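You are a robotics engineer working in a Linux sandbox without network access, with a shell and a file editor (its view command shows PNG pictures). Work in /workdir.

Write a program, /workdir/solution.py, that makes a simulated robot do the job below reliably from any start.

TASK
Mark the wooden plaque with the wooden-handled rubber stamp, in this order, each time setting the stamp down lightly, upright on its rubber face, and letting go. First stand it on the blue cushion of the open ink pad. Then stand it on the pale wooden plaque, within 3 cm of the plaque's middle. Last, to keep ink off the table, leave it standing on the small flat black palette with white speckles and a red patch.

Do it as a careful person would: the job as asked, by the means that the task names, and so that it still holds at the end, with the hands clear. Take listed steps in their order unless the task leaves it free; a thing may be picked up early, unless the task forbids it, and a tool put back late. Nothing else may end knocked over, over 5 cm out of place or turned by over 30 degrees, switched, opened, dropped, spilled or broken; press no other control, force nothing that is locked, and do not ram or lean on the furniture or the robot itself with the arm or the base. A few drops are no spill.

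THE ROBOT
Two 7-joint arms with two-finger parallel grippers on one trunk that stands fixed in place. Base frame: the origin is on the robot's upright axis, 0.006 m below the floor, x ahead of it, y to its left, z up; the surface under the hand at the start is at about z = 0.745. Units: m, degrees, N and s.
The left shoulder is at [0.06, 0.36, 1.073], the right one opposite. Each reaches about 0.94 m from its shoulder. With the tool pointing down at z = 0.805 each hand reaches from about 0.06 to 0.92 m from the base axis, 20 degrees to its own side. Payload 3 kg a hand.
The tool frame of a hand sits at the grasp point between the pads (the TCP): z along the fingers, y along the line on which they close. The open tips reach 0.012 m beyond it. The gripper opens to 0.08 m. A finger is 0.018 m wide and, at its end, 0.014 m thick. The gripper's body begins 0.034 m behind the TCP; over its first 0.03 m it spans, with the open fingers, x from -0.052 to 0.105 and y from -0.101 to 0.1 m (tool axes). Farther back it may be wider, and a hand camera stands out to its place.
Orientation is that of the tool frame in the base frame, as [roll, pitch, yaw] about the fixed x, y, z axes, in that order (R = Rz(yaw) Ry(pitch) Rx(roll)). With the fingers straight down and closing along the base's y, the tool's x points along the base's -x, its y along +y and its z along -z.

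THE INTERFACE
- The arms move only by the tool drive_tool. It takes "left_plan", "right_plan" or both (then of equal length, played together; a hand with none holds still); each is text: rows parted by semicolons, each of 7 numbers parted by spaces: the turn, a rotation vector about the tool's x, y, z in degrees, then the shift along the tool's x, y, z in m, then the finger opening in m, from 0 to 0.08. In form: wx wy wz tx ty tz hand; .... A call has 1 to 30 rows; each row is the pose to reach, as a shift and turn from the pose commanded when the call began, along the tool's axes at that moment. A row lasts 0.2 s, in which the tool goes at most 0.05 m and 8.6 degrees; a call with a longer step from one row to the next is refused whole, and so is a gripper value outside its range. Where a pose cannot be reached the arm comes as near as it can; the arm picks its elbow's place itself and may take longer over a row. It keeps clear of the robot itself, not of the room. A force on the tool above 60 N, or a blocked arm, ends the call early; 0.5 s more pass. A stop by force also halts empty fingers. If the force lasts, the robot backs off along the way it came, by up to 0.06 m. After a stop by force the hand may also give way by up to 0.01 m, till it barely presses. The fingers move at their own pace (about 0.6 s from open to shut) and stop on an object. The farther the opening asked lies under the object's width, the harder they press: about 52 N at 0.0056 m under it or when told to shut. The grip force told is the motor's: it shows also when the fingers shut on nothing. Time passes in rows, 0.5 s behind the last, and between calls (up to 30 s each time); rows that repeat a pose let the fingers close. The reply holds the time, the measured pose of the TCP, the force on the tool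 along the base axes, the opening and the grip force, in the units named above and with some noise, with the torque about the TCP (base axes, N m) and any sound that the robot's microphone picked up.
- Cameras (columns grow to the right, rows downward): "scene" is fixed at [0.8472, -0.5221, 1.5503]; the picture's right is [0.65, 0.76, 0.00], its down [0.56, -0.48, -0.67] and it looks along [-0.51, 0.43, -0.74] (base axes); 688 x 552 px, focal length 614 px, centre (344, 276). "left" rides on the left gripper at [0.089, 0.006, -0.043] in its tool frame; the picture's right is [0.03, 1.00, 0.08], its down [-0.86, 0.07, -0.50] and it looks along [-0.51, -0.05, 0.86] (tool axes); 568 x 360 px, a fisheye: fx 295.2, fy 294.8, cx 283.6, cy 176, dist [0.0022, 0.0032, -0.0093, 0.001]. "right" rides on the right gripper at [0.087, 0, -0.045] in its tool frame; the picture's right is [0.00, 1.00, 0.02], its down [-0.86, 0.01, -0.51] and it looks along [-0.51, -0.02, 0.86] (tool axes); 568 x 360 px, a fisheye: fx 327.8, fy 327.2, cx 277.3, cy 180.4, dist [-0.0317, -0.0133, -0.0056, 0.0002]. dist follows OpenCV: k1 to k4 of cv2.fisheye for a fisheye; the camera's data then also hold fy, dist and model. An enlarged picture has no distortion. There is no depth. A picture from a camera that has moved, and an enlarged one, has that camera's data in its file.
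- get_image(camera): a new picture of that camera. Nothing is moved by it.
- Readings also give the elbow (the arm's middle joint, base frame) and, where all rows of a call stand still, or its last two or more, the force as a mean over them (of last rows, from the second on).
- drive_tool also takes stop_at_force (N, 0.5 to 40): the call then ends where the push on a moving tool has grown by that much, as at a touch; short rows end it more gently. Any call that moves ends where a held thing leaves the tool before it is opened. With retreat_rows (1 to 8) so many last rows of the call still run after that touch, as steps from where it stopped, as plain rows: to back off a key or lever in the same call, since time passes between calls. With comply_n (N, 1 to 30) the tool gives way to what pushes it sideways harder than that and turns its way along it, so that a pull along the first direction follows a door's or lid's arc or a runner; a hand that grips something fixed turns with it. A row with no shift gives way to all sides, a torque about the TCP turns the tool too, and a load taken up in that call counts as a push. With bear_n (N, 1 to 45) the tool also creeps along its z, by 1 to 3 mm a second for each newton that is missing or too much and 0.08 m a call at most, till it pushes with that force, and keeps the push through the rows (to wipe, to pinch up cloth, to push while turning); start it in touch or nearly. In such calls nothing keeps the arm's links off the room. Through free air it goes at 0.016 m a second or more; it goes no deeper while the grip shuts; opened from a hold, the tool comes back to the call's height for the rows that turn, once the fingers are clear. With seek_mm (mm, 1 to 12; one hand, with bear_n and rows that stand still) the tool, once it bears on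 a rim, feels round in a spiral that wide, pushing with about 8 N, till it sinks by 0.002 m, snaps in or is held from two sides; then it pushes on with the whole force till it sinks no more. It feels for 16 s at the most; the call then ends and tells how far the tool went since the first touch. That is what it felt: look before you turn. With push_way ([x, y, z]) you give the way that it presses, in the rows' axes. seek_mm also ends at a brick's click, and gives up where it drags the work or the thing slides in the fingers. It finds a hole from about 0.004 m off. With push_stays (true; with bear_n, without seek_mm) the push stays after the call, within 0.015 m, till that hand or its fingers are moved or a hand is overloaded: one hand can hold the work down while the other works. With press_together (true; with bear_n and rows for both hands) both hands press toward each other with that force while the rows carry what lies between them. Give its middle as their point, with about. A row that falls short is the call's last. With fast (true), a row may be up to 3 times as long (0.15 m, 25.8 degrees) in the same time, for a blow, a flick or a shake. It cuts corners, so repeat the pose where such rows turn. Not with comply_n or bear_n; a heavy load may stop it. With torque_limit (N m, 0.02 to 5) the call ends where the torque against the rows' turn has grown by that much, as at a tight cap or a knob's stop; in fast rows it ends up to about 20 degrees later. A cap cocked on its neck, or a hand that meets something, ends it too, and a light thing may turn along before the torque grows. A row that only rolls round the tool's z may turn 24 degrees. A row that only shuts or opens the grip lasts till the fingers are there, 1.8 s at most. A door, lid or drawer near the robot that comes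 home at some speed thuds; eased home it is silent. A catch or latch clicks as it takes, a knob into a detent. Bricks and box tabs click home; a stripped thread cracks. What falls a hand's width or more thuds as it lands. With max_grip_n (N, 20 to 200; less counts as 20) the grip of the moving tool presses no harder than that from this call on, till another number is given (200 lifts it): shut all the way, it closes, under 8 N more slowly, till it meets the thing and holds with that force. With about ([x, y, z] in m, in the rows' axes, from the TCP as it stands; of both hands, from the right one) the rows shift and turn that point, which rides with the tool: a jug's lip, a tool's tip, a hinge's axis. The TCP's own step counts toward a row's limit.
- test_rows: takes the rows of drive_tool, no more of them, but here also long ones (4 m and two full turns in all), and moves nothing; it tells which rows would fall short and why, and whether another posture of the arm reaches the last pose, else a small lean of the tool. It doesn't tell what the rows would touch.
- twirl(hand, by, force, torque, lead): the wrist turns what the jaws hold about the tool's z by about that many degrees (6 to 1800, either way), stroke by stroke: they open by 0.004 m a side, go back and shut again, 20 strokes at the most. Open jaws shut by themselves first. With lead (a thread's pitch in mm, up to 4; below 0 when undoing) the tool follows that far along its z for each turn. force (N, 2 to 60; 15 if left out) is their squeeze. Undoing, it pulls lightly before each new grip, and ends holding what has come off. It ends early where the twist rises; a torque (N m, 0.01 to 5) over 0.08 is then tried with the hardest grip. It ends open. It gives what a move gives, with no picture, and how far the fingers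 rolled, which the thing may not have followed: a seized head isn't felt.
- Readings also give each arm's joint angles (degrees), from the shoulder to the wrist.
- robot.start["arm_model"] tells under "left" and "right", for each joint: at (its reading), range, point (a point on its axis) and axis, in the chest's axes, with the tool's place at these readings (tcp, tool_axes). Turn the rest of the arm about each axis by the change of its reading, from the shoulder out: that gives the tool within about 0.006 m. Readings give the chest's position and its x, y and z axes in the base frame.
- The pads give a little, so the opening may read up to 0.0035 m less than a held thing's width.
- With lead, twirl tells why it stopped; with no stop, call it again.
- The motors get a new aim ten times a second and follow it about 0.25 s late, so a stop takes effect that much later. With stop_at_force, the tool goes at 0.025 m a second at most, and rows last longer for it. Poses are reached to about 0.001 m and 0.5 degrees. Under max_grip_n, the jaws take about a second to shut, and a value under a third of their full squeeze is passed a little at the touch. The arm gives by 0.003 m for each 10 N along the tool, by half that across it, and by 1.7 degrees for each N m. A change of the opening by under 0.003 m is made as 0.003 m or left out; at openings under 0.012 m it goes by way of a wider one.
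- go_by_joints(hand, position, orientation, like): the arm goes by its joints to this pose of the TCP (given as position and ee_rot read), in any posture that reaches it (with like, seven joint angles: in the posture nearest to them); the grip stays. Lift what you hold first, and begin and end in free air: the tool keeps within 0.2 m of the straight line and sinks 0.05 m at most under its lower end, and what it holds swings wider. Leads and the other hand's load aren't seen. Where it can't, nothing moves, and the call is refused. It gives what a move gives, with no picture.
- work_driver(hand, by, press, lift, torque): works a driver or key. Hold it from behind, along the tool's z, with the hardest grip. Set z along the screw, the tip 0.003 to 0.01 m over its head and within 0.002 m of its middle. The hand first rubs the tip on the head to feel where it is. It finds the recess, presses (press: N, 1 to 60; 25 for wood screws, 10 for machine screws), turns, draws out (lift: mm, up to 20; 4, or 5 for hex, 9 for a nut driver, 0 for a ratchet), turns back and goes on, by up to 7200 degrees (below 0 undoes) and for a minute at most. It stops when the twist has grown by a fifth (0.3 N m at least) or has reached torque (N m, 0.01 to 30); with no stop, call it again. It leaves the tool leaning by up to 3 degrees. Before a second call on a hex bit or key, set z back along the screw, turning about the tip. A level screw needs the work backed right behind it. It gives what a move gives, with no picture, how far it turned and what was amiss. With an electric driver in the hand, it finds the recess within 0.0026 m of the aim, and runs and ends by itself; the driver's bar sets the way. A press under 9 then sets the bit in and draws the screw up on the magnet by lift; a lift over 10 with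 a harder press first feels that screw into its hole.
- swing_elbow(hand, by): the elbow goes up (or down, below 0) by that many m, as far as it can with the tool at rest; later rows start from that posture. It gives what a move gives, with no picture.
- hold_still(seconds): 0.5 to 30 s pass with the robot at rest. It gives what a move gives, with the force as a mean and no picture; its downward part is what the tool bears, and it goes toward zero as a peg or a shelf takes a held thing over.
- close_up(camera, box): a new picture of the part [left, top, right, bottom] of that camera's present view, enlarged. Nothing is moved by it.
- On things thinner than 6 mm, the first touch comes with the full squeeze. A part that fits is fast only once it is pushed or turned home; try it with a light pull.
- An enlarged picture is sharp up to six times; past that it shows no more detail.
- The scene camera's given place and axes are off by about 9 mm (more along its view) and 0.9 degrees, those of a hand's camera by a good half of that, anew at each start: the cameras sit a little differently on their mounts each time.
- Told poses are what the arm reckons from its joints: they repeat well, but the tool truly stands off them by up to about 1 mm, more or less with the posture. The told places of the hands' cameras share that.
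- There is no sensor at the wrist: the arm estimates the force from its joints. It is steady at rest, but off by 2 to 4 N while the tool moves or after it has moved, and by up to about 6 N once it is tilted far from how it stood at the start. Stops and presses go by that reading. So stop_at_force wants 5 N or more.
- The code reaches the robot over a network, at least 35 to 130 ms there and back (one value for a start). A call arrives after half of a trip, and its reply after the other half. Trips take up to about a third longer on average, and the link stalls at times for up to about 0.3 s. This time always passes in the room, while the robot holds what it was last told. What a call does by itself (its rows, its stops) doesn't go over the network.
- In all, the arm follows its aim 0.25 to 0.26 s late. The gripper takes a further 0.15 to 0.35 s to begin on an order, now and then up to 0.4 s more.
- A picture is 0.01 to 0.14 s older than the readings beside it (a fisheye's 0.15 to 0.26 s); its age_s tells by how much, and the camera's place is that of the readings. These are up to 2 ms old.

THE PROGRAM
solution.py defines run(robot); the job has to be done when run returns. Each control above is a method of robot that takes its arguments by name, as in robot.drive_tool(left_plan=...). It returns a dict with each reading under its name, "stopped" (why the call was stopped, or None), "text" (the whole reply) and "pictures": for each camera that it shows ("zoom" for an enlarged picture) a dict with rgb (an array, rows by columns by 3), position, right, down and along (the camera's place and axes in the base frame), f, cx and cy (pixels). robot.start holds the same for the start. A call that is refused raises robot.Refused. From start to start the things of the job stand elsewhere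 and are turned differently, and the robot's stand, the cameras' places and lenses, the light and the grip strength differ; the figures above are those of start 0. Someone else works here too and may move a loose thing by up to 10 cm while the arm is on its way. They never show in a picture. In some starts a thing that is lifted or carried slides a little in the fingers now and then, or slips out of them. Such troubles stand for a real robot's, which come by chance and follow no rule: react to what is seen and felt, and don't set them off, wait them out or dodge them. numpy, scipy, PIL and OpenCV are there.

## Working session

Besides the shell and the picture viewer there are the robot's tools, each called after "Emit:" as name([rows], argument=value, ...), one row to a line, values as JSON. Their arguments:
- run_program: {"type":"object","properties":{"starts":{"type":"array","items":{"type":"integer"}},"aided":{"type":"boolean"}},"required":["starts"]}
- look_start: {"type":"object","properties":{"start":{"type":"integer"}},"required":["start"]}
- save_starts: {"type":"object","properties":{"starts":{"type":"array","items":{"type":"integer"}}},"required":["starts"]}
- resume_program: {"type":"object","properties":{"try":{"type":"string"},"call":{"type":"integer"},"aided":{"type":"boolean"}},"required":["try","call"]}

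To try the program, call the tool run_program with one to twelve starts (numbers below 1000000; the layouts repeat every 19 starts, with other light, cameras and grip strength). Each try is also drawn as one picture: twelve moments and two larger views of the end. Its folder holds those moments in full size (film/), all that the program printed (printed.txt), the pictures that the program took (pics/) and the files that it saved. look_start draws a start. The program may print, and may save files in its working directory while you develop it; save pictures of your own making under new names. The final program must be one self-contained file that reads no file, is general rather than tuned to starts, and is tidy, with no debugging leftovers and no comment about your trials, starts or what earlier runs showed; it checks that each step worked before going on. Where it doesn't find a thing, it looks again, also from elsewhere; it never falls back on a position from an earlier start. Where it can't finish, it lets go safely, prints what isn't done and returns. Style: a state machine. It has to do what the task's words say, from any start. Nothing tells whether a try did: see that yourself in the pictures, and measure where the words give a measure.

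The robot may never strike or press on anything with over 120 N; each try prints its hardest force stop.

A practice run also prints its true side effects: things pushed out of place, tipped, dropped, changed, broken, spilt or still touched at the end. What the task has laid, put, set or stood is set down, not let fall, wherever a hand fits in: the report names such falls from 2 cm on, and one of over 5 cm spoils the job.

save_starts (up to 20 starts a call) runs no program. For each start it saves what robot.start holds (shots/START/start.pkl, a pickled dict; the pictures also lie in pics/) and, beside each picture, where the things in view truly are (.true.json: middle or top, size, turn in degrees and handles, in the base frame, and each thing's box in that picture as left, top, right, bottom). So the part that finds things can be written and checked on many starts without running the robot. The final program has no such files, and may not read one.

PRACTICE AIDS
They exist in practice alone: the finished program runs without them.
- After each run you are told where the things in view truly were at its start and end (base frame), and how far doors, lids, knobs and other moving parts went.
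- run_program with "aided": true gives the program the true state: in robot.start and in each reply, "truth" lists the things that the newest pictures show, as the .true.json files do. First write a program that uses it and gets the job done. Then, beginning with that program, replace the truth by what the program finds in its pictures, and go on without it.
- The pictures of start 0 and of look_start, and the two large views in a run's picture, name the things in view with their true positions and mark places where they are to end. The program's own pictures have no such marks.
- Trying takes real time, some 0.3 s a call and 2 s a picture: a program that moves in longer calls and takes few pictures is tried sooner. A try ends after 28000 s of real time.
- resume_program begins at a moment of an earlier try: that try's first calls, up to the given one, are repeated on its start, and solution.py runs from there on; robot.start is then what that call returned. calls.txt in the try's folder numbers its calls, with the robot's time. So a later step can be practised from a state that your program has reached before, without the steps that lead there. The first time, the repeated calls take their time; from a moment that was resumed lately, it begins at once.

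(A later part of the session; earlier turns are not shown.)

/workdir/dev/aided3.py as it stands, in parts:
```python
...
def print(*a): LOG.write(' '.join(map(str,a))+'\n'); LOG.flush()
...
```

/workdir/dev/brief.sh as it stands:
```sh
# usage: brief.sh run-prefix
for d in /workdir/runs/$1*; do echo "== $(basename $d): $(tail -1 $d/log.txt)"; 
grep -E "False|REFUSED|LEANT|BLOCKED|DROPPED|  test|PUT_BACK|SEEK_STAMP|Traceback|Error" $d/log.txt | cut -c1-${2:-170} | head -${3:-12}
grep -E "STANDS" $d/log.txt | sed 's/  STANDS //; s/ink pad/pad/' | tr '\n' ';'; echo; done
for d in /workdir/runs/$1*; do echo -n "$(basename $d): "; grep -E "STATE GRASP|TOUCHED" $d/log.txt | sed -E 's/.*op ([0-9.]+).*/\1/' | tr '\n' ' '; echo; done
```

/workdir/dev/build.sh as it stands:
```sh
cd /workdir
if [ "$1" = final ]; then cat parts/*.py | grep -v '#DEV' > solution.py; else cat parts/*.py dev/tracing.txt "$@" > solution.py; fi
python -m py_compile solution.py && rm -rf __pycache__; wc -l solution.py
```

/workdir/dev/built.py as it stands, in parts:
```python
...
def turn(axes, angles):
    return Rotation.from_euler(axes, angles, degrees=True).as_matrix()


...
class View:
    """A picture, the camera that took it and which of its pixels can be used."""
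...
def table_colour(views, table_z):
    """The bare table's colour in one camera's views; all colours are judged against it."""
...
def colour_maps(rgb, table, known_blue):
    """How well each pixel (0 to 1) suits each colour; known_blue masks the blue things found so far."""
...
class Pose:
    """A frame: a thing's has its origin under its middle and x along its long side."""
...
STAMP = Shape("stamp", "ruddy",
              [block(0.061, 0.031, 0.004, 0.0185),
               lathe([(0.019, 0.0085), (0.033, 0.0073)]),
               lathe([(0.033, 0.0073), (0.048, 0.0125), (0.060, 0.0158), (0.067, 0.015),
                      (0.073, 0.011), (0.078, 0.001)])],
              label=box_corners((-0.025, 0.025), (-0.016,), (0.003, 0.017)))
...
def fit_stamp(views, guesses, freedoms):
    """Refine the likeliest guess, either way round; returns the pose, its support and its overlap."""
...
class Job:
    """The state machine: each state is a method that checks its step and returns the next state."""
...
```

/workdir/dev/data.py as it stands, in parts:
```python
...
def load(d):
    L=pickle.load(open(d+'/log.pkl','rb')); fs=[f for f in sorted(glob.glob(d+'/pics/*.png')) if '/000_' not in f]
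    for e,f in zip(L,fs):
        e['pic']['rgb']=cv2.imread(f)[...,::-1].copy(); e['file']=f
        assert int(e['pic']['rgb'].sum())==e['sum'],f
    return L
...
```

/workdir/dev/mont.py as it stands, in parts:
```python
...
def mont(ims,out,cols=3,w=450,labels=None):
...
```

Emit:
run_program(starts=[202,214,215,200,207,210])

```text
start 202: the program ran to its end; ended at 189 s after 102 calls; force stops 0; side effects: none; picture: runs/018_start202/film.png
truly, at the start (base frame, m): rubber stamp middle [0.616, -0.093, 0.771], turned -86.0 degrees; ink pad top [0.659, 0.343, 0.746], turned 95.0 degrees; wooden plaque middle [0.551, -0.333, 0.74], turned -83.0 degrees; black paint palette middle [0.773, 0.014, 0.737], turned 80.0 degrees; paint pot middle [0.733, -0.201, 0.752], turned -32.0 degrees; yellow bowl middle [0.79, -0.348, 0.753], turned -110.0 degrees; ink pad middle [0.623, 0.34, 0.74], turned 95.0 degrees; foiled card token middle [0.703, 0.2, 0.734], turned -50.0 degrees; index card middle [0.743, -0.496, 0.733], its own corners [[0.7, -0.436, 0.733], [0.711, -0.563, 0.733], [0.787, -0.556, 0.733], [0.776, -0.43, 0.733]], 100% lying open; bottle cap middle [0.888, -0.447, 0.906], turned -48.0 degrees; water bottle middle [0.888, -0.447, 0.821], turned -48.0 degrees; paint brush middle [0.856, -0.231, 0.738], turned 13.0 degrees; bead jar middle [0.904, -0.288, 0.78], turned -55.0 degrees; glue stick cap middle [0.887, -0.513, 0.808], turned -124.0 degrees; glue stick middle [0.887, -0.513, 0.772], turned -124.0 degrees; index card pad middle [0.743, -0.631, 0.738], turned -92.0 degrees
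truly, at the end (base frame, m): rubber stamp middle [0.772, 0.015, 0.781], turned -29.0 degrees; ink pad top [0.659, 0.343, 0.746], turned 95.0 degrees; wooden plaque middle [0.551, -0.333, 0.74], turned -83.0 degrees; black paint palette middle [0.773, 0.014, 0.737], turned 80.0 degrees
truly, parts that move: embosser lever turns from -65 (shut) to 0 (open) degrees: -65 at the start, -65 to -65 on the way, -65 at the end; desk fan speed dial turns from 0 (shut) to 120 (open) degrees: 0 at the start, 0 to 0 on the way, 0 at the end; kitchen scale tare button slides from 0 (shut) to 2 (open) mm: -0 at the start, -0 to -0 on the way, -0 at the end; desk fan vanes turns from 0 (shut) to 180 (open) degrees: 0 at the start, 0 to 0 on the way, 0 at the end
The stamp stands on the ink pad.
The stamp stands on the plaque.
The stamp stands on the palette.

start 214: the program ran to its end; ended at 188 s after 105 calls; force stops 0; side effects: none; picture: runs/018_start214/film.png
truly, at the start (base frame, m): rubber stamp middle [0.618, -0.05, 0.774], turned -101.0 degrees; ink pad top [0.609, 0.294, 0.749], turned -97.0 degrees; wooden plaque middle [0.572, -0.342, 0.743], turned 57.0 degrees; black paint palette middle [0.689, -0.089, 0.74], turned 149.0 degrees; ink pad middle [0.645, 0.29, 0.743], turned -97.0 degrees; embosser lever middle [0.895, 0.213, 0.878], turned to -65.0 degrees (shut -65.0, open 0.0); foiled card token middle [0.72, 0.114, 0.737], turned -153.0 degrees; foiled card token middle [0.794, 0.086, 0.737], turned -80.0 degrees; yellow bowl middle [0.681, -0.428, 0.754], turned -107.0 degrees; paint pot middle [0.767, -0.212, 0.755], turned -132.0 degrees; paint brush middle [0.769, -0.284, 0.74], turned -11.0 degrees; bead jar middle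 [0.823, -0.409, 0.782], turned -68.0 degrees
truly, at the end (base frame, m): rubber stamp middle [0.688, -0.09, 0.783], turned -122.0 degrees; ink pad top [0.609, 0.294, 0.749], turned -97.0 degrees; wooden plaque middle [0.572, -0.342, 0.743], turned 57.0 degrees; black paint palette middle [0.689, -0.089, 0.74], turned 149.0 degrees
truly, parts that move: embosser lever turns from -65 (shut) to 0 (open) degrees: -65 at the start, -65 to -65 on the way, -65 at the end; desk fan speed dial turns from 0 (shut) to 120 (open) degrees: 0 at the start, 0 to 0 on the way, 0 at the end; desk fan vanes turns from 0 (shut) to 180 (open) degrees: 0 at the start, 0 to 0 on the way, 0 at the end; kitchen scale tare button slides from 0 (shut) to 2 (open) mm: -0 at the start, -0 to -0 on the way, -0 at the end
The stamp stands on the ink pad.
The stamp stands on the plaque.
The stamp stands on the palette.

start 215: the program ran to its end; ended at 180 s after 102 calls; force stops 0; side effects: none; picture: runs/018_start215/film.png
truly, at the start (base frame, m): rubber stamp middle [0.452, 0.021, 0.778], turned -89.0 degrees; ink pad top [0.568, 0.37, 0.753], turned -171.0 degrees; wooden plaque middle [0.496, -0.359, 0.747], turned -106.0 degrees; black paint palette middle [0.735, 0.065, 0.744], turned 68.0 degrees; ink pad middle [0.574, 0.335, 0.747], turned -171.0 degrees; paint pot middle [0.722, -0.142, 0.759], turned -96.0 degrees; paint brush middle [0.731, -0.223, 0.745], turned -28.0 degrees; foiled card token middle [0.714, 0.164, 0.741], turned -91.0 degrees; embosser lever middle [0.796, 0.315, 0.882], turned to -65.0 degrees (shut -65.0, open 0.0); water jar middle [0.813, -0.129, 0.782], turned -107.0 degrees; foiled card token middle [0.777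, 0.197, 0.741], turned -97.0 degrees; yellow bowl middle [0.742, -0.375, 0.759], turned -33.0 degrees; bottle cap middle [0.85, -0.413, 0.913], turned -53.0 degrees; bead jar middle [0.866, -0.285, 0.787], turned -77.0 degrees; water bottle middle [0.85, -0.413, 0.828], turned -53.0 degrees; varnish pot middle [0.867, 0.213, 0.762], turned -51.0 degrees
truly, at the end (base frame, m): rubber stamp middle [0.734, 0.066, 0.788], turned -35.0 degrees; wooden plaque middle [0.496, -0.359, 0.747], turned -106.0 degrees; black paint palette middle [0.735, 0.065, 0.744], turned 68.0 degrees
truly, parts that move: embosser lever turns from -65 (shut) to 0 (open) degrees: -65 at the start, -65 to -65 on the way, -65 at the end; desk fan vanes turns from 0 (shut) to 180 (open) degrees: 0 at the start, 0 to 0 on the way, 0 at the end; desk fan speed dial turns from 0 (shut) to 120 (open) degrees: 0 at the start, 0 to 0 on the way, 0 at the end; kitchen scale tare button slides from 0 (shut) to 2 (open) mm: -0 at the start, -0 to -0 on the way, -0 at the end
The stamp stands on the ink pad.
The stamp stands on the plaque.
The stamp stands on the palette.

start 200: the program ran to its end; ended at 196 s after 110 calls; force stops 0; side effects: none; picture: runs/018_start200/film.png
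truly, at the start (base frame, m): rubber stamp middle [0.369, -0.091, 0.773], turned -70.0 degrees; ink pad top [0.533, 0.305, 0.748], turned 55.0 degrees; wooden plaque middle [0.452, -0.274, 0.742], turned 147.0 degrees; black paint palette middle [0.57, 0.074, 0.739], turned 58.0 degrees; foiled card token middle [0.623, 0.288, 0.736], turned -83.0 degrees; yellow bowl middle [0.685, -0.298, 0.754], turned -133.0 degrees; foiled card token middle [0.681, 0.258, 0.736], turned -82.0 degrees; bottle cap middle [0.811, -0.342, 0.908], turned -112.0 degrees; ink pad middle [0.503, 0.325, 0.742], turned 55.0 degrees; embosser lever middle [0.735, 0.396, 0.877], turned to -65.0 degrees (shut -65.0, open 0.0); bead jar middle [0.783, -0.254, 0.782], turned -115.0 degrees; paint brush middle [0.749, -0.166, 0.74], turned 7.0 degrees; water bottle middle [0.811, -0.342, 0.823], turned -112.0 degrees; water jar middle [0.759, -0.092, 0.777], turned -111.0 degrees; paint pot middle [0.673, -0.042, 0.754], turned -46.0 degrees; varnish pot middle [0.807, 0.294, 0.757], turned -34.0 degrees
truly, at the end (base frame, m): rubber stamp middle [0.568, 0.073, 0.783], turned 159.0 degrees; ink pad top [0.533, 0.305, 0.748], turned 55.0 degrees; wooden plaque middle [0.452, -0.274, 0.742], turned 147.0 degrees; black paint palette middle [0.57, 0.074, 0.739], turned 58.0 degrees; ink pad middle [0.503, 0.325, 0.742], turned 55.0 degrees
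truly, parts that move: embosser lever turns from -65 (shut) to 0 (open) degrees: -65 at the start, -65 to -65 on the way, -65 at the end; desk fan vanes turns from 0 (shut) to 180 (open) degrees: 0 at the start, 0 to 0 on the way, 0 at the end; desk fan speed dial turns from 0 (shut) to 120 (open) degrees: 0 at the start, 0 to 0 on the way, 0 at the end; glue gun trigger slides from 0 (shut) to 12 (open) mm: -0 at the start, -0 to -0 on the way, -0 at the end
The stamp stands on the ink pad.
The stamp stands on the plaque.
The stamp stands on the palette.

start 207: the program ran to its end; ended at 183 s after 100 calls; force stops 0; side effects: none; picture: runs/018_start207/film.png
truly, at the start (base frame, m): rubber stamp middle [0.392, 0.036, 0.783], turned -70.0 degrees; ink pad top [0.311, 0.222, 0.758], turned -80.0 degrees; wooden plaque middle [0.418, -0.179, 0.752], turned -167.0 degrees; black paint palette middle [0.645, 0.044, 0.749], turned -108.0 degrees; paint pot middle [0.659, -0.094, 0.764], turned -107.0 degrees; paint brush middle [0.688, -0.238, 0.749], turned -5.0 degrees; yellow bowl middle [0.685, -0.325, 0.764], turned -79.0 degrees; embosser lever middle [0.708, 0.333, 0.887], turned to -65.0 degrees (shut -65.0, open 0.0); water jar middle [0.784, -0.136, 0.787], turned -25.0 degrees; foiled card token middle [0.58, 0.217, 0.746], turned -83.0 degrees; ink pad middle [0.346, 0.228, 0.752], turned -80.0 degrees; bead jar middle [0.792, -0.34, 0.792], turned -52.0 degrees; bottle cap middle [0.777, -0.478, 0.918], turned -67.0 degrees; foiled card token middle [0.697, 0.233, 0.746], turned -60.0 degrees; water bottle middle [0.777, -0.478, 0.833], turned -67.0 degrees; index card middle [0.649, -0.498, 0.744], its own corners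 [[0.601, -0.442, 0.744], [0.622, -0.567, 0.744], [0.697, -0.555, 0.744], [0.676, -0.43, 0.744]], 100% lying open
truly, at the end (base frame, m): rubber stamp middle [0.643, 0.044, 0.793], turned 173.0 degrees; ink pad top [0.311, 0.222, 0.758], turned -80.0 degrees; wooden plaque middle [0.418, -0.179, 0.752], turned -167.0 degrees; black paint palette middle [0.645, 0.044, 0.749], turned -108.0 degrees; ink pad middle [0.346, 0.228, 0.752], turned -80.0 degrees; embosser lever middle [0.708, 0.333, 0.887], turned to -65.0 degrees (shut -65.0, open 0.0)
truly, parts that move: embosser lever turns from -65 (shut) to 0 (open) degrees: -65 at the start, -65 to -65 on the way, -65 at the end; glue gun trigger slides from 0 (shut) to 12 (open) mm: -0 at the start, -0 to -0 on the way, -0 at the end; desk fan vanes turns from 0 (shut) to 180 (open) degrees: 0 at the start, 0 to 0 on the way, 0 at the end; desk fan speed dial turns from 0 (shut) to 120 (open) degrees: 0 at the start, 0 to 0 on the way, 0 at the end; kitchen scale tare button slides from 0 (shut) to 2 (open) mm: -0 at the start, -0 to -0 on the way, -0 at the end
The stamp stands on the ink pad.
The stamp stands on the plaque.
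The stamp stands on the palette.

start 210: the program ran to its end; ended at 160 s after 90 calls; force stops 0; side effects: none; picture: runs/018_start210/film.png
truly, at the start (base frame, m): rubber stamp middle [0.484, -0.087, 0.788], turned -101.0 degrees; ink pad top [0.406, 0.008, 0.763], turned 86.0 degrees; wooden plaque middle [0.411, -0.233, 0.757], turned 161.0 degrees; black paint palette middle [0.648, -0.075, 0.754], turned 38.0 degrees; foiled card token middle [0.6, 0.165, 0.751], turned -62.0 degrees; embosser lever middle [0.771, 0.258, 0.892], turned to -65.0 degrees (shut -65.0, open 0.0); yellow bowl middle [0.567, -0.369, 0.768], turned -37.0 degrees; foiled card token middle [0.717, 0.115, 0.751], turned -74.0 degrees; paint brush middle [0.627, -0.27, 0.755], turned 0.0 degrees; paint pot middle [0.598, -0.177, 0.769], turned -89.0 degrees; bead jar middle [0.711, -0.35, 0.797], turned -67.0 degrees; ink pad middle [0.37, 0.01, 0.757], turned 86.0 degrees; index card middle [0.572, -0.551, 0.75], its own corners [[0.535, -0.487, 0.75], [0.533, -0.614, 0.75], [0.609, -0.615, 0.75], [0.611, -0.488, 0.75]], 100% lying open; water jar middle [0.745, -0.192, 0.792], turned -62.0 degrees; glue stick cap middle [0.675, -0.614, 0.835], turned -67.0 degrees; water bottle middle [0.733, -0.557, 0.838], turned -138.0 degrees
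truly, at the end (base frame, m): rubber stamp middle [0.645, -0.076, 0.798], turned 140.0 degrees; ink pad top [0.406, 0.008, 0.763], turned 86.0 degrees; wooden plaque middle [0.411, -0.233, 0.757], turned 161.0 degrees; black paint palette middle [0.648, -0.075, 0.754], turned 38.0 degrees; index card middle [0.572, -0.551, 0.75], its own corners [[0.535, -0.487, 0.75], [0.533, -0.614, 0.75], [0.609, -0.615, 0.75], [0.611, -0.488, 0.75]], 100% lying open; yellow bowl middle [0.567, -0.369, 0.768], turned -37.0 degrees
truly, parts that move: embosser lever turns from -65 (shut) to 0 (open) degrees: -65 at the start, -65 to -65 on the way, -65 at the end; glue gun trigger slides from 0 (shut) to 12 (open) mm: -0 at the start, -0 to -0 on the way, -0 at the end; desk fan vanes turns from 0 (shut) to 180 (open) degrees: 0 at the start, 0 to 0 on the way, 0 at the end; desk fan speed dial turns from 0 (shut) to 120 (open) degrees: 0 at the start, 0 to 0 on the way, 0 at the end; kitchen scale tare button slides from 0 (shut) to 2 (open) mm: -0 at the start, -0 to -0 on the way, -0 at the end
The stamp stands on the ink pad.
The stamp stands on the plaque.
The stamp stands on the palette.
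```

View /workdir/runs/018_start215/film.png

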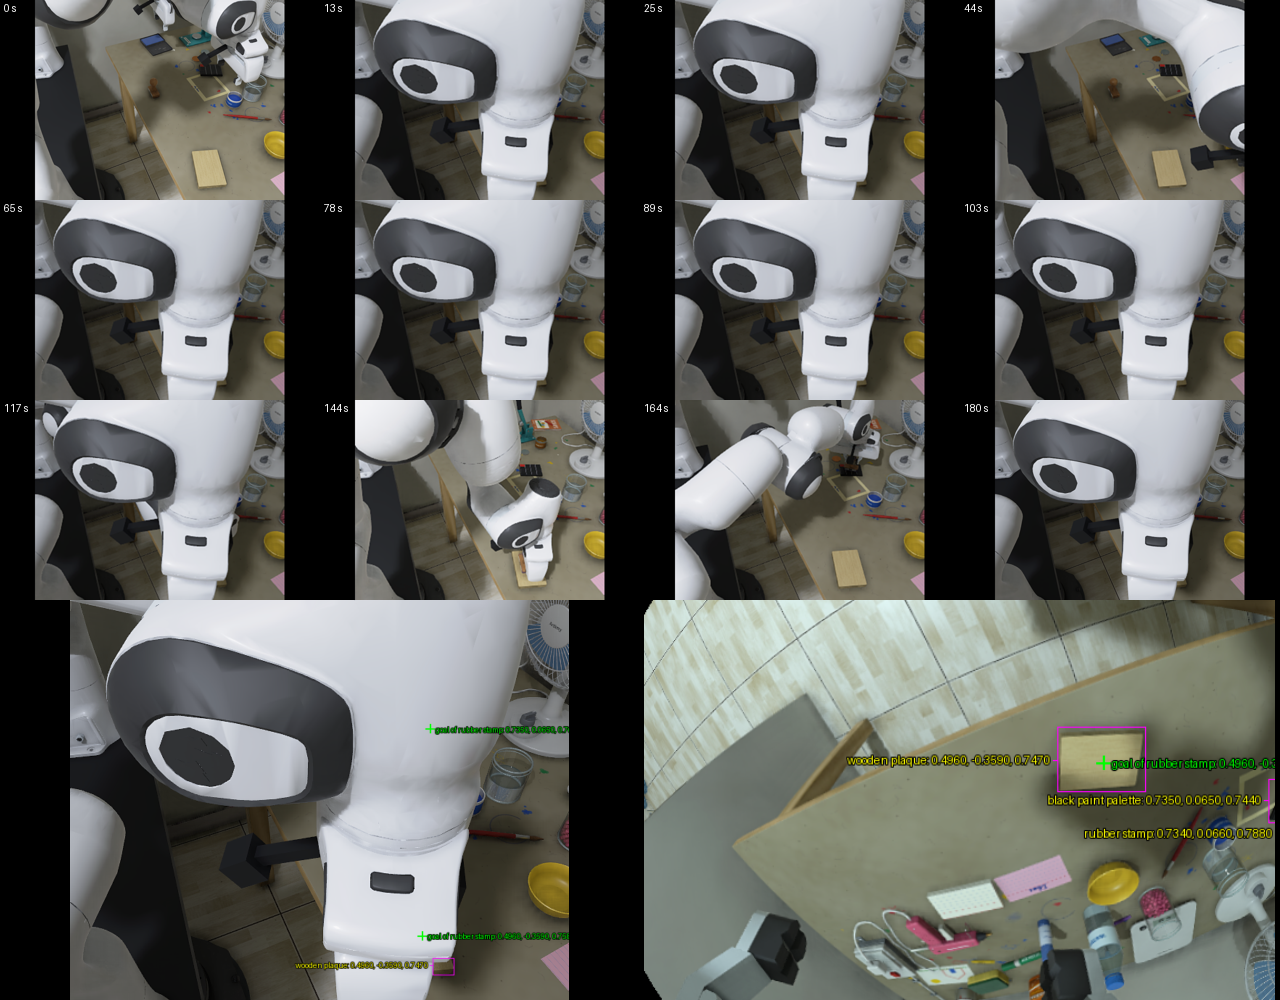

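```bash
cd /workdir && ls runs/018_start215 runs/018_start215/pics runs/018_start215/film && cut -c1-200 runs/018_start215/calls.txt | sed -n 30,75p; cat dev/mont.py
```

```text
runs/018_start215:
calls.txt
film
film.png
pics
printed.txt
solution.py

runs/018_start215/film:
00_0s.png
01_13s.png
02_25s.png
03_44s.png
04_65s.png
05_78s.png
06_89s.png
07_103s.png
08_117s.png
09_144s.png
10_164s.png
11_180s.png

runs/018_start215/pics:
000_left.json
000_left.png
000_right.json
000_right.png
000_scene.json
000_scene.png
007_left.json
007_left.png
010_left.json
010_left.png
013_left.json
013_left.png
016_left.json
016_left.png
022_left.json
022_left.png
025_right.json
025_right.png
028_right.json
028_right.png
031_right.json
031_right.png
034_right.json
034_right.png
040_right.json
040_right.png
046_left.json
046_left.png
049_left.json
049_left.png
054_left.json
054_left.png
063_left.json
063_left.png
067_left.json
067_left.png
070_left.json
070_left.png
079_left.json
079_left.png
088_left.json
088_left.png
099_right.json
099_right.png
102_right.json
102_right.png
110_right.json
110_right.png
119_right.json
119_right.png
30 44.1 s drive_tool
31 45.8 s go_by_joints
32 47.8 s drive_tool
33 47.8 s get_image
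34 59.7 s test_rows
35 62.2 s drive_tool
36 64.8 s drive_tool
37 64.9 s get_image
38 70.7 s drive_tool
39 70.7 s get_image
40 72.5 s drive_tool
41 75.1 s drive_tool
42 77.7 s drive_tool
43 77.7 s get_image
44 77.9 s test_rows
45 79.3 s drive_tool
46 82.2 s drive_tool
47 83.5 s drive_tool
48 85.0 s drive_tool
49 87.0 s drive_tool
50 88.4 s drive_tool
51 88.4 s get_image
52 89.0 s test_rows
53 90.4 s drive_tool
54 90.5 s get_image
55 96.1 s drive_tool
56 96.1 s get_image
57 97.8 s drive_tool
58 100.2 s drive_tool
59 102.6 s drive_tool
60 104.8 s drive_tool
61 106.0 s swing_elbow
62 108.2 s drive_tool
63 108.2 s get_image
64 108.4 s test_rows
65 109.6 s drive_tool
66 112.7 s drive_tool
67 117.3 s drive_tool
68 118.6 s drive_tool
69 120.8 s drive_tool
70 122.2 s drive_tool
71 122.2 s get_image
72 125.1 s drive_tool
73 128.0 s drive_tool
74 130.7 s drive_tool
75 132.0 s go_by_joints
import sys,cv2,numpy as np,os
def mont(ims,out,cols=3,w=450,labels=None):
    h=max(int(im.shape[0]*w/im.shape[1]) for im in ims)
    T=[]
    for i,im in enumerate(ims):
        t=np.zeros((h,w,3),np.uint8); r=cv2.resize(im,(w,int(im.shape[0]*w/im.shape[1])),interpolation=cv2.INTER_AREA if w<im.shape[1] else cv2.INTER_LINEAR); t[:r.shape[0]]=r
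        if labels: cv2.putText(t,labels[i],(3,13),0,.45,(0,255,255),1)
        T.append(t)
    while len(T)%cols: T.append(np.zeros((h,w,3),np.uint8))
    cv2.imwrite(out,np.vstack([np.hstack(T[i:i+cols]) for i in range(0,len(T),cols)]))
if __name__=='__main__':
    fs=sys.argv[3:]
    mont([cv2.imread(f) for f in fs],'/workdir/dev/v.png',int(sys.argv[1]),int(sys.argv[2]),[os.path.basename(f)[:-4] for f in fs])
```

```bash
cd /workdir && cat > dev/rel.py <<'E'
# montage of the pictures taken after each release
import sys,glob,os,cv2
sys.path.insert(0,'/workdir/dev'); from mont import mont
ims=[];labels=[]
for d in sorted(glob.glob(f'/workdir/runs/{sys.argv[1]}*')):
    fs=[f for f in sorted(glob.glob(d+'/pics/*.png')) if not os.path.basename(f).startswith('000')]
    calls=[l.split()[-1] for l in open(d+'/calls.txt') if l.strip()]
    idx=[i for i,c in enumerate(calls) if c=='get_image']
    pick=[k for k,i in enumerate(idx) if k>10 and [c for c in calls[:i] if c!='swing_elbow'][-6:]==['drive_tool']*6]
    print(os.path.basename(d),len(fs),pick)
    for k in pick:
        im=cv2.imread(fs[k]); ims.append(im[0:260,134:434]); labels.append(d.split('start')[-1]+' '+os.path.basename(fs[k])[:-4])
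mont(ims,'/workdir/dev/v.png',6,int(sys.argv[2]) if len(sys.argv)>2 else 230,labels)
E
python dev/rel.py 018
```

```text
018_start200 22 [13, 17, 21]
018_start202 22 [13, 17, 21]
018_start207 22 [13, 17, 21]
018_start210 22 [13, 17, 21]
018_start214 22 [13, 17, 21]
018_start215 22 [13, 17, 21]
```

View /workdir/dev/v.png

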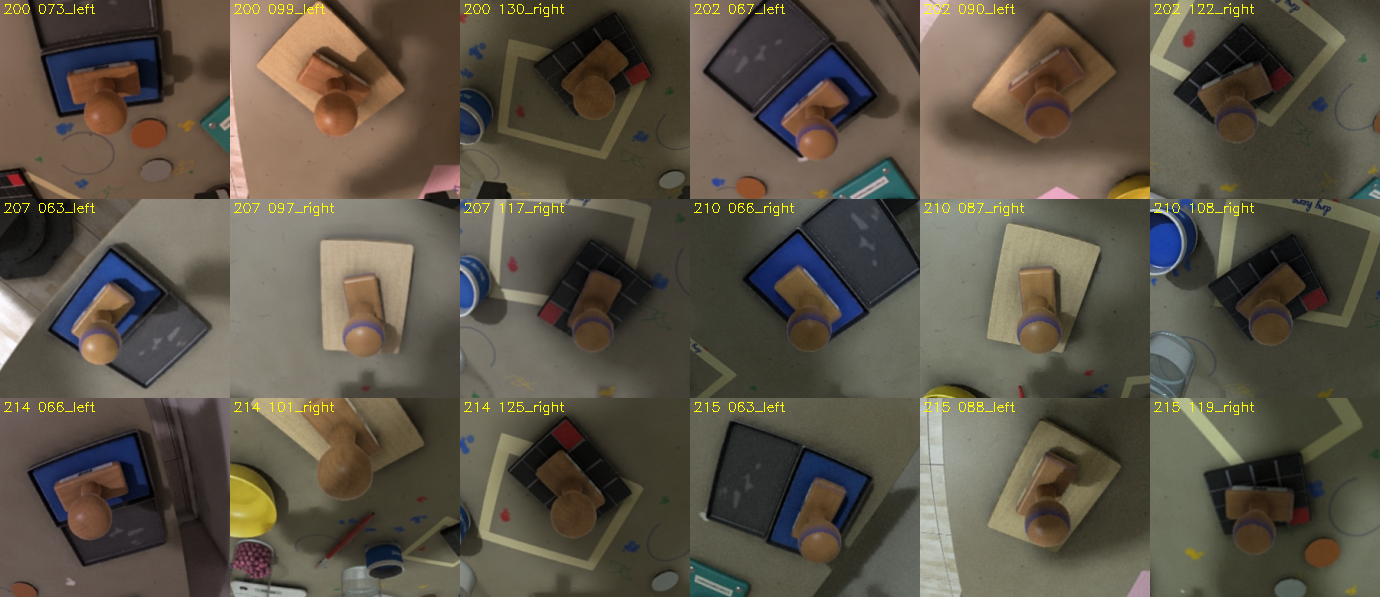

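```bash
cd /workdir && ls dev dev/*.txt && cat runs/018_start215/pics/088_left.json && cat > dev/meas.py <<'E'
# usage: meas.py run start:x,y,z(plaque middle) ...  -> stamp's distance from the true plaque middle, from the raw pictures
import sys,glob,os,json,cv2,numpy as np
sys.path.insert(0,'/workdir'); import importlib.util
src=''.join(l for f in sorted(glob.glob('/workdir/parts/*.py')) for l in open(f)); import types
S=types.ModuleType('S'); sys.modules['S']=S; exec(src,S.__dict__)
def view(f):
    j=json.load(open(f[:-4]+'.json')); j={k:(np.array(v) if isinstance(v,list) else v) for k,v in j.items()}; j['rgb']=cv2.imread(f)[...,::-1]
    return S.View('left' if 'left' in f else 'right',j)
for a in sys.argv[2:]:
    st,p=a.split(':'); p=np.array(eval(p)); d=f'/workdir/runs/{sys.argv[1]}_start{st}'
    fs=[f for f in sorted(glob.glob(d+'/pics/*.png')) if not os.path.basename(f).startswith('000')]
    V=[view(f) for f in fs]; z=p[2]-0.008
    tc={c:S.table_colour([v for v in V[:10] if v.camera==c],z) for c in S.HANDS}
    calls=[l.split()[-1] for l in open(d+'/calls.txt') if l.strip()]
    idx=[i for i,c in enumerate(calls) if c=='get_image']
    pick=[k for k,i in enumerate(idx) if k>10 and [c for c in calls[:i] if c!='swing_elbow'][-6:]==['drive_tool']*6]
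    out=[]
    for k in pick:
        v=V[k]
        if np.linalg.norm(v.position[:2]-p[:2])>0.16: continue
        v.colours=S.colour_maps(v.rgb,tc[v.camera],0)
        g=[S.Pose(np.array([p[0]+dx,p[1]+dy,z+.016]),S.turn('z',y)) for y in range(0,180,15) for dx in(-.02,0,.02) for dy in(-.02,0,.02)]
        pose,sup,ov=S.fit_stamp([v],g,S.SLIDING)
        if sup>.5: out.append('%s: %.0f mm (fit %.2f/%.2f)'%(os.path.basename(fs[k])[:-4],1e3*np.linalg.norm(pose.position[:2]-p[:2]),sup,ov))
    print(st,*out)
E
python dev/meas.py 018 202:0.551,-0.333,0.74 214:0.572,-0.342,0.743 215:0.496,-0.359,0.747 200:0.452,-0.274,0.742 207:0.418,-0.179,0.752 210:0.411,-0.233,0.757
```

```text
dev/c_find_old.txt
dev/topple.txt
dev/tracing.txt

dev:
aided1.py
aided2.py
aided3.py
base.py
brief.sh
build.sh
built.py
c_find_old.txt
cal_003_start12.pkl
cal_003_start3.pkl
cal_003_start5.pkl
cal_004_start0.pkl
cal_004_start1.pkl
cal_004_start10.pkl
cal_004_start11.pkl
cal_004_start13.pkl
cal_004_start14.pkl
cal_004_start2.pkl
cal_004_start4.pkl
cal_004_start6.pkl
cal_004_start7.pkl
cal_004_start8.pkl
cal_004_start9.pkl
cal_007_start0.pkl
cal_007_start15.pkl
cal_007_start16.pkl
cal_007_start17.pkl
cal_007_start18.pkl
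cal_007_start22.pkl
cal_007_start24.pkl
cal_007_start31.pkl
cal_007_start47.pkl
cal_007_start6.pkl
common.py
data.py
data2.py
ed.py
elb.py
fk.py
inhand.py
m0.png
m1.png
m2.png
m3.png
m4.png
mont.py
rel.py
show.sh
sum.sh
t_cal.py
t_col.py
t_fall.py
t_held.py
t_held2.py
t_held3.py
t_mv.py
t_ov.py
t_plan.py
t_prof.py
t_reach.py
t_seek.py
t_surv.py
t_track.py
t_wall.py
top.py
topple.txt
tracing.txt
v.png
{"position": [0.4642, -0.2635, 0.941], "right": [0.9774, 0.2092, 0.0295], "down": [0.1414, -0.7514, 0.6445], "along": [0.1571, -0.6257, -0.764], "f": 290.3, "cx": 295.3, "cy": 188.3, "fy": 289.8, "dist": [0.0033, 0.0042, -0.0072, 0.0002], "model": "fisheye", "age_s": 0.213}202 090_left: 22 mm (fit 0.94/0.77)
214 101_right: 4 mm (fit 0.88/0.80)
215 088_left: 13 mm (fit 0.95/0.89)
200 099_left: 8 mm (fit 0.97/0.71)
207 097_right: 10 mm (fit 0.99/0.82)
210 087_right: 7 mm (fit 1.00/0.90)
```

```bash
cd /workdir && cat > dev/stale.txt <<'E'
_plan=Job.plan; _done=set()
def prepare(job):
    global RNG; RNG=np.random.default_rng(int(job.robot.start['pictures']['scene']['rgb'].sum()))
def plan(s):
    # make the remembered places stale, as they are when a thing has been moved
    if s.stations_done not in _done:
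        _done.add(s.stations_done)
        for sh in ([s.station]+([STAMP] if s.stations_done==0 else [])):
            for _ in range(50):
                d=RNG.uniform(.05,.1)*turn('z',RNG.uniform(0,360))[:,0]; p=s.places[sh].position+d
                if p[0]<.7 and abs(p[1])<.33: break
            s.places[sh]=Pose(p,s.places[sh].axes); log('STALE',sh.name,d)
    return _plan(s)
Job.plan=plan
E
sh dev/build.sh dev/stale.txt
```

```text
1274 solution.py
```

Emit:
run_program(starts=[150,153,157,160,164], aided=true)

```text
start 150: the program ran to its end; ended at 207 s after 123 calls; force stops 0; side effects: none; picture: runs/019_start150/film.png
truly, at the start (base frame, m): rubber stamp middle [0.392, 0.036, 0.783], turned -70.0 degrees; ink pad top [0.311, 0.222, 0.758], turned -80.0 degrees; wooden plaque middle [0.418, -0.179, 0.752], turned -167.0 degrees; black paint palette middle [0.645, 0.044, 0.749], turned -108.0 degrees; embosser lever middle [0.708, 0.333, 0.887], turned to -65.0 degrees (shut -65.0, open 0.0); foiled card token middle [0.58, 0.217, 0.746], turned -83.0 degrees; foiled card token middle [0.697, 0.233, 0.746], turned -60.0 degrees; yellow bowl middle [0.685, -0.325, 0.764], turned -79.0 degrees; paint brush middle [0.688, -0.238, 0.749], turned -5.0 degrees; bottle cap middle [0.777, -0.478, 0.918], turned -67.0 degrees; paint pot middle [0.659, -0.094, 0.764], turned -107.0 degrees; bead jar middle [0.792, -0.34, 0.792], turned -52.0 degrees; water jar middle [0.784, -0.136, 0.787], turned -25.0 degrees; varnish pot middle [0.832, 0.217, 0.767], turned -100.0 degrees; water bottle middle [0.777, -0.478, 0.833], turned -67.0 degrees; ink pad middle [0.346, 0.228, 0.752], turned -80.0 degrees
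truly, at the end (base frame, m): rubber stamp middle [0.644, 0.045, 0.793], turned 179.0 degrees; ink pad top [0.311, 0.222, 0.758], turned -80.0 degrees; wooden plaque middle [0.418, -0.179, 0.752], turned -167.0 degrees; black paint palette middle [0.644, 0.044, 0.749], turned -108.0 degrees; ink pad middle [0.346, 0.228, 0.752], turned -80.0 degrees
truly, parts that move: embosser lever turns from -65 (shut) to 0 (open) degrees: -65 at the start, -65 to -65 on the way, -65 at the end; desk fan vanes turns from 0 (shut) to 180 (open) degrees: 0 at the start, 0 to 0 on the way, 0 at the end; desk fan speed dial turns from 0 (shut) to 120 (open) degrees: 0 at the start, 0 to 0 on the way, 0 at the end; glue gun trigger slides from 0 (shut) to 12 (open) mm: -0 at the start, -0 to -0 on the way, -0 at the end; kitchen scale tare button slides from 0 (shut) to 2 (open) mm: -0 at the start, -0 to -0 on the way, -0 at the end
The stamp stands on the ink pad.
The stamp stands on the plaque.
The stamp stands on the palette.

start 153: the program ran to its end; ended at 213 s after 127 calls; force stops 0; side effects: none; picture: runs/019_start153/film.png
truly, at the start (base frame, m): rubber stamp middle [0.484, -0.087, 0.788], turned -101.0 degrees; ink pad top [0.406, 0.008, 0.763], turned 86.0 degrees; wooden plaque middle [0.411, -0.233, 0.757], turned 161.0 degrees; black paint palette middle [0.648, -0.075, 0.754], turned 38.0 degrees; yellow bowl middle [0.567, -0.369, 0.768], turned -37.0 degrees; ink pad middle [0.37, 0.011, 0.757], turned 86.0 degrees; paint brush middle [0.627, -0.27, 0.755], turned 0.0 degrees; foiled card token middle [0.6, 0.166, 0.751], turned -62.0 degrees; paint pot middle [0.598, -0.176, 0.769], turned -89.0 degrees; bead jar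 middle [0.711, -0.35, 0.797], turned -67.0 degrees; index card middle [0.572, -0.551, 0.75], its own corners [[0.535, -0.487, 0.75], [0.534, -0.614, 0.75], [0.61, -0.615, 0.75], [0.611, -0.488, 0.75]], 100% lying open; bottle cap middle [0.734, -0.557, 0.923], turned -138.0 degrees; foiled card token middle [0.717, 0.115, 0.751], turned -74.0 degrees; embosser lever middle [0.771, 0.259, 0.892], turned to -65.0 degrees (shut -65.0, open 0.0); water jar middle [0.745, -0.192, 0.792], turned -62.0 degrees; glue stick cap middle [0.675, -0.614, 0.835], turned -67.0 degrees
truly, at the end (base frame, m): rubber stamp middle [0.646, -0.077, 0.798], turned -45.0 degrees; ink pad top [0.406, 0.008, 0.763], turned 86.0 degrees; wooden plaque middle [0.411, -0.233, 0.757], turned 161.0 degrees; black paint palette middle [0.648, -0.075, 0.754], turned 38.0 degrees; index card middle [0.572, -0.551, 0.75], its own corners [[0.535, -0.487, 0.75], [0.534, -0.614, 0.75], [0.61, -0.615, 0.75], [0.611, -0.488, 0.75]], 100% lying open; yellow bowl middle [0.567, -0.369, 0.768], turned -37.0 degrees
truly, parts that move: embosser lever turns from -65 (shut) to 0 (open) degrees: -65 at the start, -65 to -65 on the way, -65 at the end; desk fan vanes turns from 0 (shut) to 180 (open) degrees: 0 at the start, 0 to 0 on the way, 0 at the end; desk fan speed dial turns from 0 (shut) to 120 (open) degrees: 0 at the start, 0 to 0 on the way, 0 at the end; glue gun trigger slides from 0 (shut) to 12 (open) mm: -0 at the start, -0 to -0 on the way, -0 at the end; kitchen scale tare button slides from 0 (shut) to 2 (open) mm: -0 at the start, -0 to -0 on the way, -0 at the end
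The stamp stands on the ink pad.
The stamp stands on the plaque.
The stamp stands on the palette.

start 157: the program ran to its end; ended at 230 s after 142 calls; force stops 0; side effects: none; picture: runs/019_start157/film.png
truly, at the start (base frame, m): rubber stamp middle [0.618, -0.05, 0.774], turned -101.0 degrees; ink pad top [0.609, 0.294, 0.749], turned -97.0 degrees; wooden plaque middle [0.572, -0.342, 0.743], turned 57.0 degrees; black paint palette middle [0.689, -0.089, 0.74], turned 149.0 degrees; yellow bowl middle [0.681, -0.428, 0.754], turned -107.0 degrees; ink pad middle [0.645, 0.29, 0.743], turned -97.0 degrees; paint brush middle [0.769, -0.284, 0.74], turned -11.0 degrees; embosser lever middle [0.895, 0.213, 0.878], turned to -65.0 degrees (shut -65.0, open 0.0); paint pot middle [0.767, -0.212, 0.755], turned -132.0 degrees; bottle cap middle [0.812, -0.526, 0.908], turned -130.0 degrees; foiled card token middle [0.72, 0.114, 0.737], turned -153.0 degrees; bead jar middle [0.823, -0.409, 0.782], turned -68.0 degrees; water bottle middle [0.812, -0.526, 0.824], turned -130.0 degrees; foiled card token middle [0.794, 0.086, 0.737], turned -80.0 degrees; index card middle [0.68, -0.592, 0.735], its own corners [[0.644, -0.528, 0.735], [0.64, -0.655, 0.735], [0.716, -0.657, 0.735], [0.72, -0.53, 0.735]], 100% lying open; water jar middle [0.865, -0.212, 0.777], turned -38.0 degrees
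truly, at the end (base frame, m): rubber stamp middle [0.69, -0.09, 0.783], turned -140.0 degrees; ink pad top [0.609, 0.294, 0.749], turned -97.0 degrees; wooden plaque middle [0.572, -0.342, 0.743], turned 57.0 degrees; black paint palette middle [0.689, -0.089, 0.74], turned 149.0 degrees
truly, parts that move: embosser lever turns from -65 (shut) to 0 (open) degrees: -65 at the start, -65 to -65 on the way, -65 at the end; desk fan speed dial turns from 0 (shut) to 120 (open) degrees: 0 at the start, 0 to 0 on the way, 0 at the end; desk fan vanes turns from 0 (shut) to 180 (open) degrees: 0 at the start, 0 to 0 on the way, 0 at the end; kitchen scale tare button slides from 0 (shut) to 2 (open) mm: -0 at the start, -0 to -0 on the way, -0 at the end
The stamp stands on the ink pad.
The stamp stands on the plaque.
The stamp stands on the palette.

start 160: the program ran to its end; ended at 232 s after 133 calls; force stops 0; side effects: none; picture: runs/019_start160/film.png
truly, at the start (base frame, m): rubber stamp middle [0.337, 0.059, 0.77], turned -80.0 degrees; ink pad top [0.498, 0.168, 0.745], turned 42.0 degrees; wooden plaque middle [0.32, -0.145, 0.739], turned -167.0 degrees; black paint palette middle [0.613, -0.042, 0.736], turned 17.0 degrees; water jar middle [0.752, -0.215, 0.774], turned -125.0 degrees; ink pad middle [0.474, 0.194, 0.739], turned 42.0 degrees; paint pot middle [0.536, -0.18, 0.751], turned -51.0 degrees; paint brush middle [0.649, -0.301, 0.736], turned 6.0 degrees; embosser lever middle [0.762, 0.248, 0.874], turned to -65.0 degrees (shut -65.0, open 0.0); desk fan vanes middle [0.893, -0.09, 0.996], turned to 0.0 degrees (shut 0.0, open 180.0); bead jar middle [0.682, -0.39, 0.779], turned -110.0 degrees; foiled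 card token middle [0.635, 0.118, 0.733], turned -49.0 degrees; yellow bowl middle [0.504, -0.39, 0.751], turned -125.0 degrees; desk fan speed dial middle [0.865, -0.087, 0.778], turned to 0.0 degrees (shut 0.0, open 120.0); foiled card token middle [0.733, 0.176, 0.733], turned -93.0 degrees; desk fan middle [0.934, -0.095, 0.931], turned -97.0 degrees
truly, at the end (base frame, m): rubber stamp middle [0.613, -0.042, 0.779], turned -92.0 degrees; ink pad top [0.498, 0.168, 0.745], turned 42.0 degrees; wooden plaque middle [0.32, -0.145, 0.739], turned -167.0 degrees; black paint palette middle [0.613, -0.042, 0.736], turned 17.0 degrees; yellow bowl middle [0.504, -0.39, 0.751], turned -125.0 degrees; index card middle [0.517, -0.548, 0.731], its own corners [[0.483, -0.482, 0.731], [0.475, -0.609, 0.731], [0.551, -0.614, 0.731], [0.559, -0.487, 0.731]], 100% lying open; ink pad middle [0.474, 0.194, 0.739], turned 42.0 degrees; bottle cap middle [0.707, -0.559, 0.905], turned -74.0 degrees; glue stick cap middle [0.63, -0.62, 0.809], turned -104.0 degrees
truly, parts that move: embosser lever turns from -65 (shut) to 0 (open) degrees: -65 at the start, -65 to -65 on the way, -65 at the end; desk fan vanes turns from 0 (shut) to 180 (open) degrees: 0 at the start, 0 to 0 on the way, 0 at the end; desk fan speed dial turns from 0 (shut) to 120 (open) degrees: 0 at the start, 0 to 0 on the way, 0 at the end; glue gun trigger slides from 0 (shut) to 12 (open) mm: -0 at the start, -0 to -0 on the way, -0 at the end
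The stamp stands on the ink pad.
The stamp stands on the plaque.
The stamp stands on the palette.

start 164: the program ran to its end; ended at 242 s after 148 calls; force stops 0; side effects: none; picture: runs/019_start164/film.png
truly, at the start (base frame, m): rubber stamp middle [0.616, -0.093, 0.771], turned -86.0 degrees; ink pad top [0.659, 0.343, 0.746], turned 95.0 degrees; wooden plaque middle [0.551, -0.333, 0.74], turned -83.0 degrees; black paint palette middle [0.773, 0.014, 0.737], turned 80.0 degrees; foiled card token middle [0.703, 0.2, 0.734], turned -50.0 degrees; ink pad middle [0.623, 0.34, 0.74], turned 95.0 degrees; paint pot middle [0.733, -0.201, 0.752], turned -32.0 degrees; yellow bowl middle [0.79, -0.348, 0.753], turned -110.0 degrees; embosser lever middle [0.862, 0.329, 0.875], turned to -65.0 degrees (shut -65.0, open 0.0); bottle cap middle [0.888, -0.447, 0.906], turned -48.0 degrees; index card middle [0.743, -0.496, 0.733], its own corners [[0.7, -0.436, 0.733], [0.711, -0.563, 0.733], [0.787, -0.556, 0.733], [0.776, -0.43, 0.733]], 100% lying open
truly, at the end (base frame, m): rubber stamp middle [0.765, 0.012, 0.781], turned -10.0 degrees; ink pad top [0.659, 0.343, 0.746], turned 95.0 degrees; wooden plaque middle [0.551, -0.333, 0.74], turned -83.0 degrees; black paint palette middle [0.773, 0.014, 0.737], turned 80.0 degrees
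truly, parts that move: embosser lever turns from -65 (shut) to 0 (open) degrees: -65 at the start, -65 to -65 on the way, -65 at the end; desk fan speed dial turns from 0 (shut) to 120 (open) degrees: 0 at the start, 0 to 0 on the way, 0 at the end; kitchen scale tare button slides from 0 (shut) to 2 (open) mm: -0 at the start, -0 to -0 on the way, -0 at the end; desk fan vanes turns from 0 (shut) to 180 (open) degrees: 0 at the start, 0 to 0 on the way, 0 at the end
The stamp stands on the ink pad.
The stamp stands on the plaque.
The stamp stands on the palette.
```

```bash
cd /workdir && sh dev/brief.sh 019 150 10; grep -h STALE runs/019*/log.txt | tr '\n' ' '
```

```text
== 019_start150: END done 3 transfers 4 t 206.8 elbows [0.366, -0.437]
  TRACK False [0.404 0.016 0.744] yaw 118 lean 0 0.39/0.30
STATE APPROACH -> SEEK_STAMP left t 64.7
STATE SEEK_STAMP -> PLAN left t 74.5
  SPOT palette False 1 [0.594 0.029 0.744] yaw 162 lean 0 0.43/0.51
  SPOT palette False 1 [0.594 0.029 0.744] yaw 162 lean 0 0.43/0.90
pad True off 0.3 margin 14.8;plaque True off 0.7 margin 21.6;palette True off 1.0 margin 14.4;
== 019_start153: END done 3 transfers 4 t 212.6 elbows [0.3818, -0.3899]
  TRACK False [ 0.487 -0.086  0.749] yaw 79 lean 0 0.87/0.96
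STATE APPROACH -> SEEK_STAMP right t 66.1
STATE SEEK_STAMP -> PLAN right t 76.7
pad True off 1.4 margin 13.8;plaque True off 1.5 margin 18.5;palette True off 1.8 margin 16.1;
== 019_start157: END done 3 transfers 5 t 229.8 elbows [0.3792, -0.4021]
  TRACK False [ 0.618 -0.048  0.736] yaw -100 lean 0 0.83/0.89
STATE APPROACH -> SEEK_STAMP left t 64.5
STATE SEEK_STAMP -> PLAN left t 76.5
  move left DROPPED [  0.565   0.254   0.83  -23.019   0.   ] err [  25.8 -146.7    0.1   -1.3   -0.2] op 0.0 F [-3.2, -1.2, 0.2] {'step': 0.025} q [3
STATE CARRY -> SEEK_STAMP left t 92.8
STATE SEEK_STAMP -> PLAN left t 106.0
  SPOT palette False 1 [ 0.608 -0.132  0.736] yaw 59 lean 0 0.31/0.70
pad True off 0.4 margin 14.2;plaque True off 1.2 margin 23.7;palette True off 0.8 margin 13.5;
== 019_start160: END done 3 transfers 4 t 231.7 elbows [0.3701, -0.385]
  TRACK False [0.329 0.139 0.731] yaw -80 lean 0 0.00/0.00
STATE APPROACH -> SEEK_STAMP right t 70.4
STATE SEEK_STAMP -> PLAN left t 94.3
pad True off 0.6 margin 14.3;plaque True off 0.9 margin 24.5;palette True off 1.0 margin 13.9;
== 019_start164: END done 3 transfers 5 t 241.8 elbows [0.3881, -0.391]
  TRACK False [ 0.576 -0.053  0.732] yaw -87 lean 0 0.22/0.18
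STATE APPROACH -> SEEK_STAMP left t 63.7
STATE SEEK_STAMP -> PLAN left t 74.6
STATE LINE_UP -> PUT_BACK left t 129.2 land [  0.473  -0.316   0.797 -46.207  -0.   ]
  move left DROPPED [  0.659   0.343   0.826 -42.      0.2  ] err [-136.2 -480.2    0.2   -3.4   -0.2] op 0.0 F [-1.5, 1.4, 0.7] {'step': 0.025} q [41
STATE PUT_BACK -> PLAN right t 167.1
pad True off 0.7 margin 14.1;plaque True off 0.4 margin 21.6;palette True off 8.5 margin 11.5;
019_start150: 0.0279 0.0277 0.0268 0.0266 0.0275 0.0273 
019_start153: 0.0276 0.0276 0.0278 0.0276 0.0274 0.0269 
019_start157: 0.0285 0.0285 0.0283 0.0275 0.0272 0.0283 0.028 
019_start160: 0.0282 0.0281 0.0278 0.0276 0.0282 0.0281 
019_start164: 0.0279 0.0278 0.0278 0.0271 0.0271 0.0274 0.0273 
STALE ink pad [ 0.061 -0.079  0.   ] STALE stamp [ 0.054 -0.015  0.   ] STALE plaque [0.035 0.05  0.   ] STALE palette [-0.05  -0.015  0.   ] STALE ink pad [-0.051  0.     0.   ] STALE stamp [0.008 0.068 0.   ] STALE plaque [ 0.084 -0.045  0.   ] STALE palette [ 0.05  -0.078  0.   ] STALE ink pad [-0.045 -0.039  0.   ] STALE stamp [-0.017  0.05   0.   ] STALE plaque [0.073 0.015 0.   ] STALE palette [-0.082 -0.044  0.   ] STALE ink pad [-0.021  0.053  0.   ] STALE stamp [-0.009  0.079  0.   ] STALE plaque [-0.009 -0.072  0.   ] STALE palette [ 0.046 -0.022  0.   ] STALE ink pad [-0.044 -0.088  0.   ] STALE stamp [-0.057  0.075  0.   ] STALE plaque [-0.07   0.003  0.   ] STALE palette [-0.074  0.065  0.   ] 
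```

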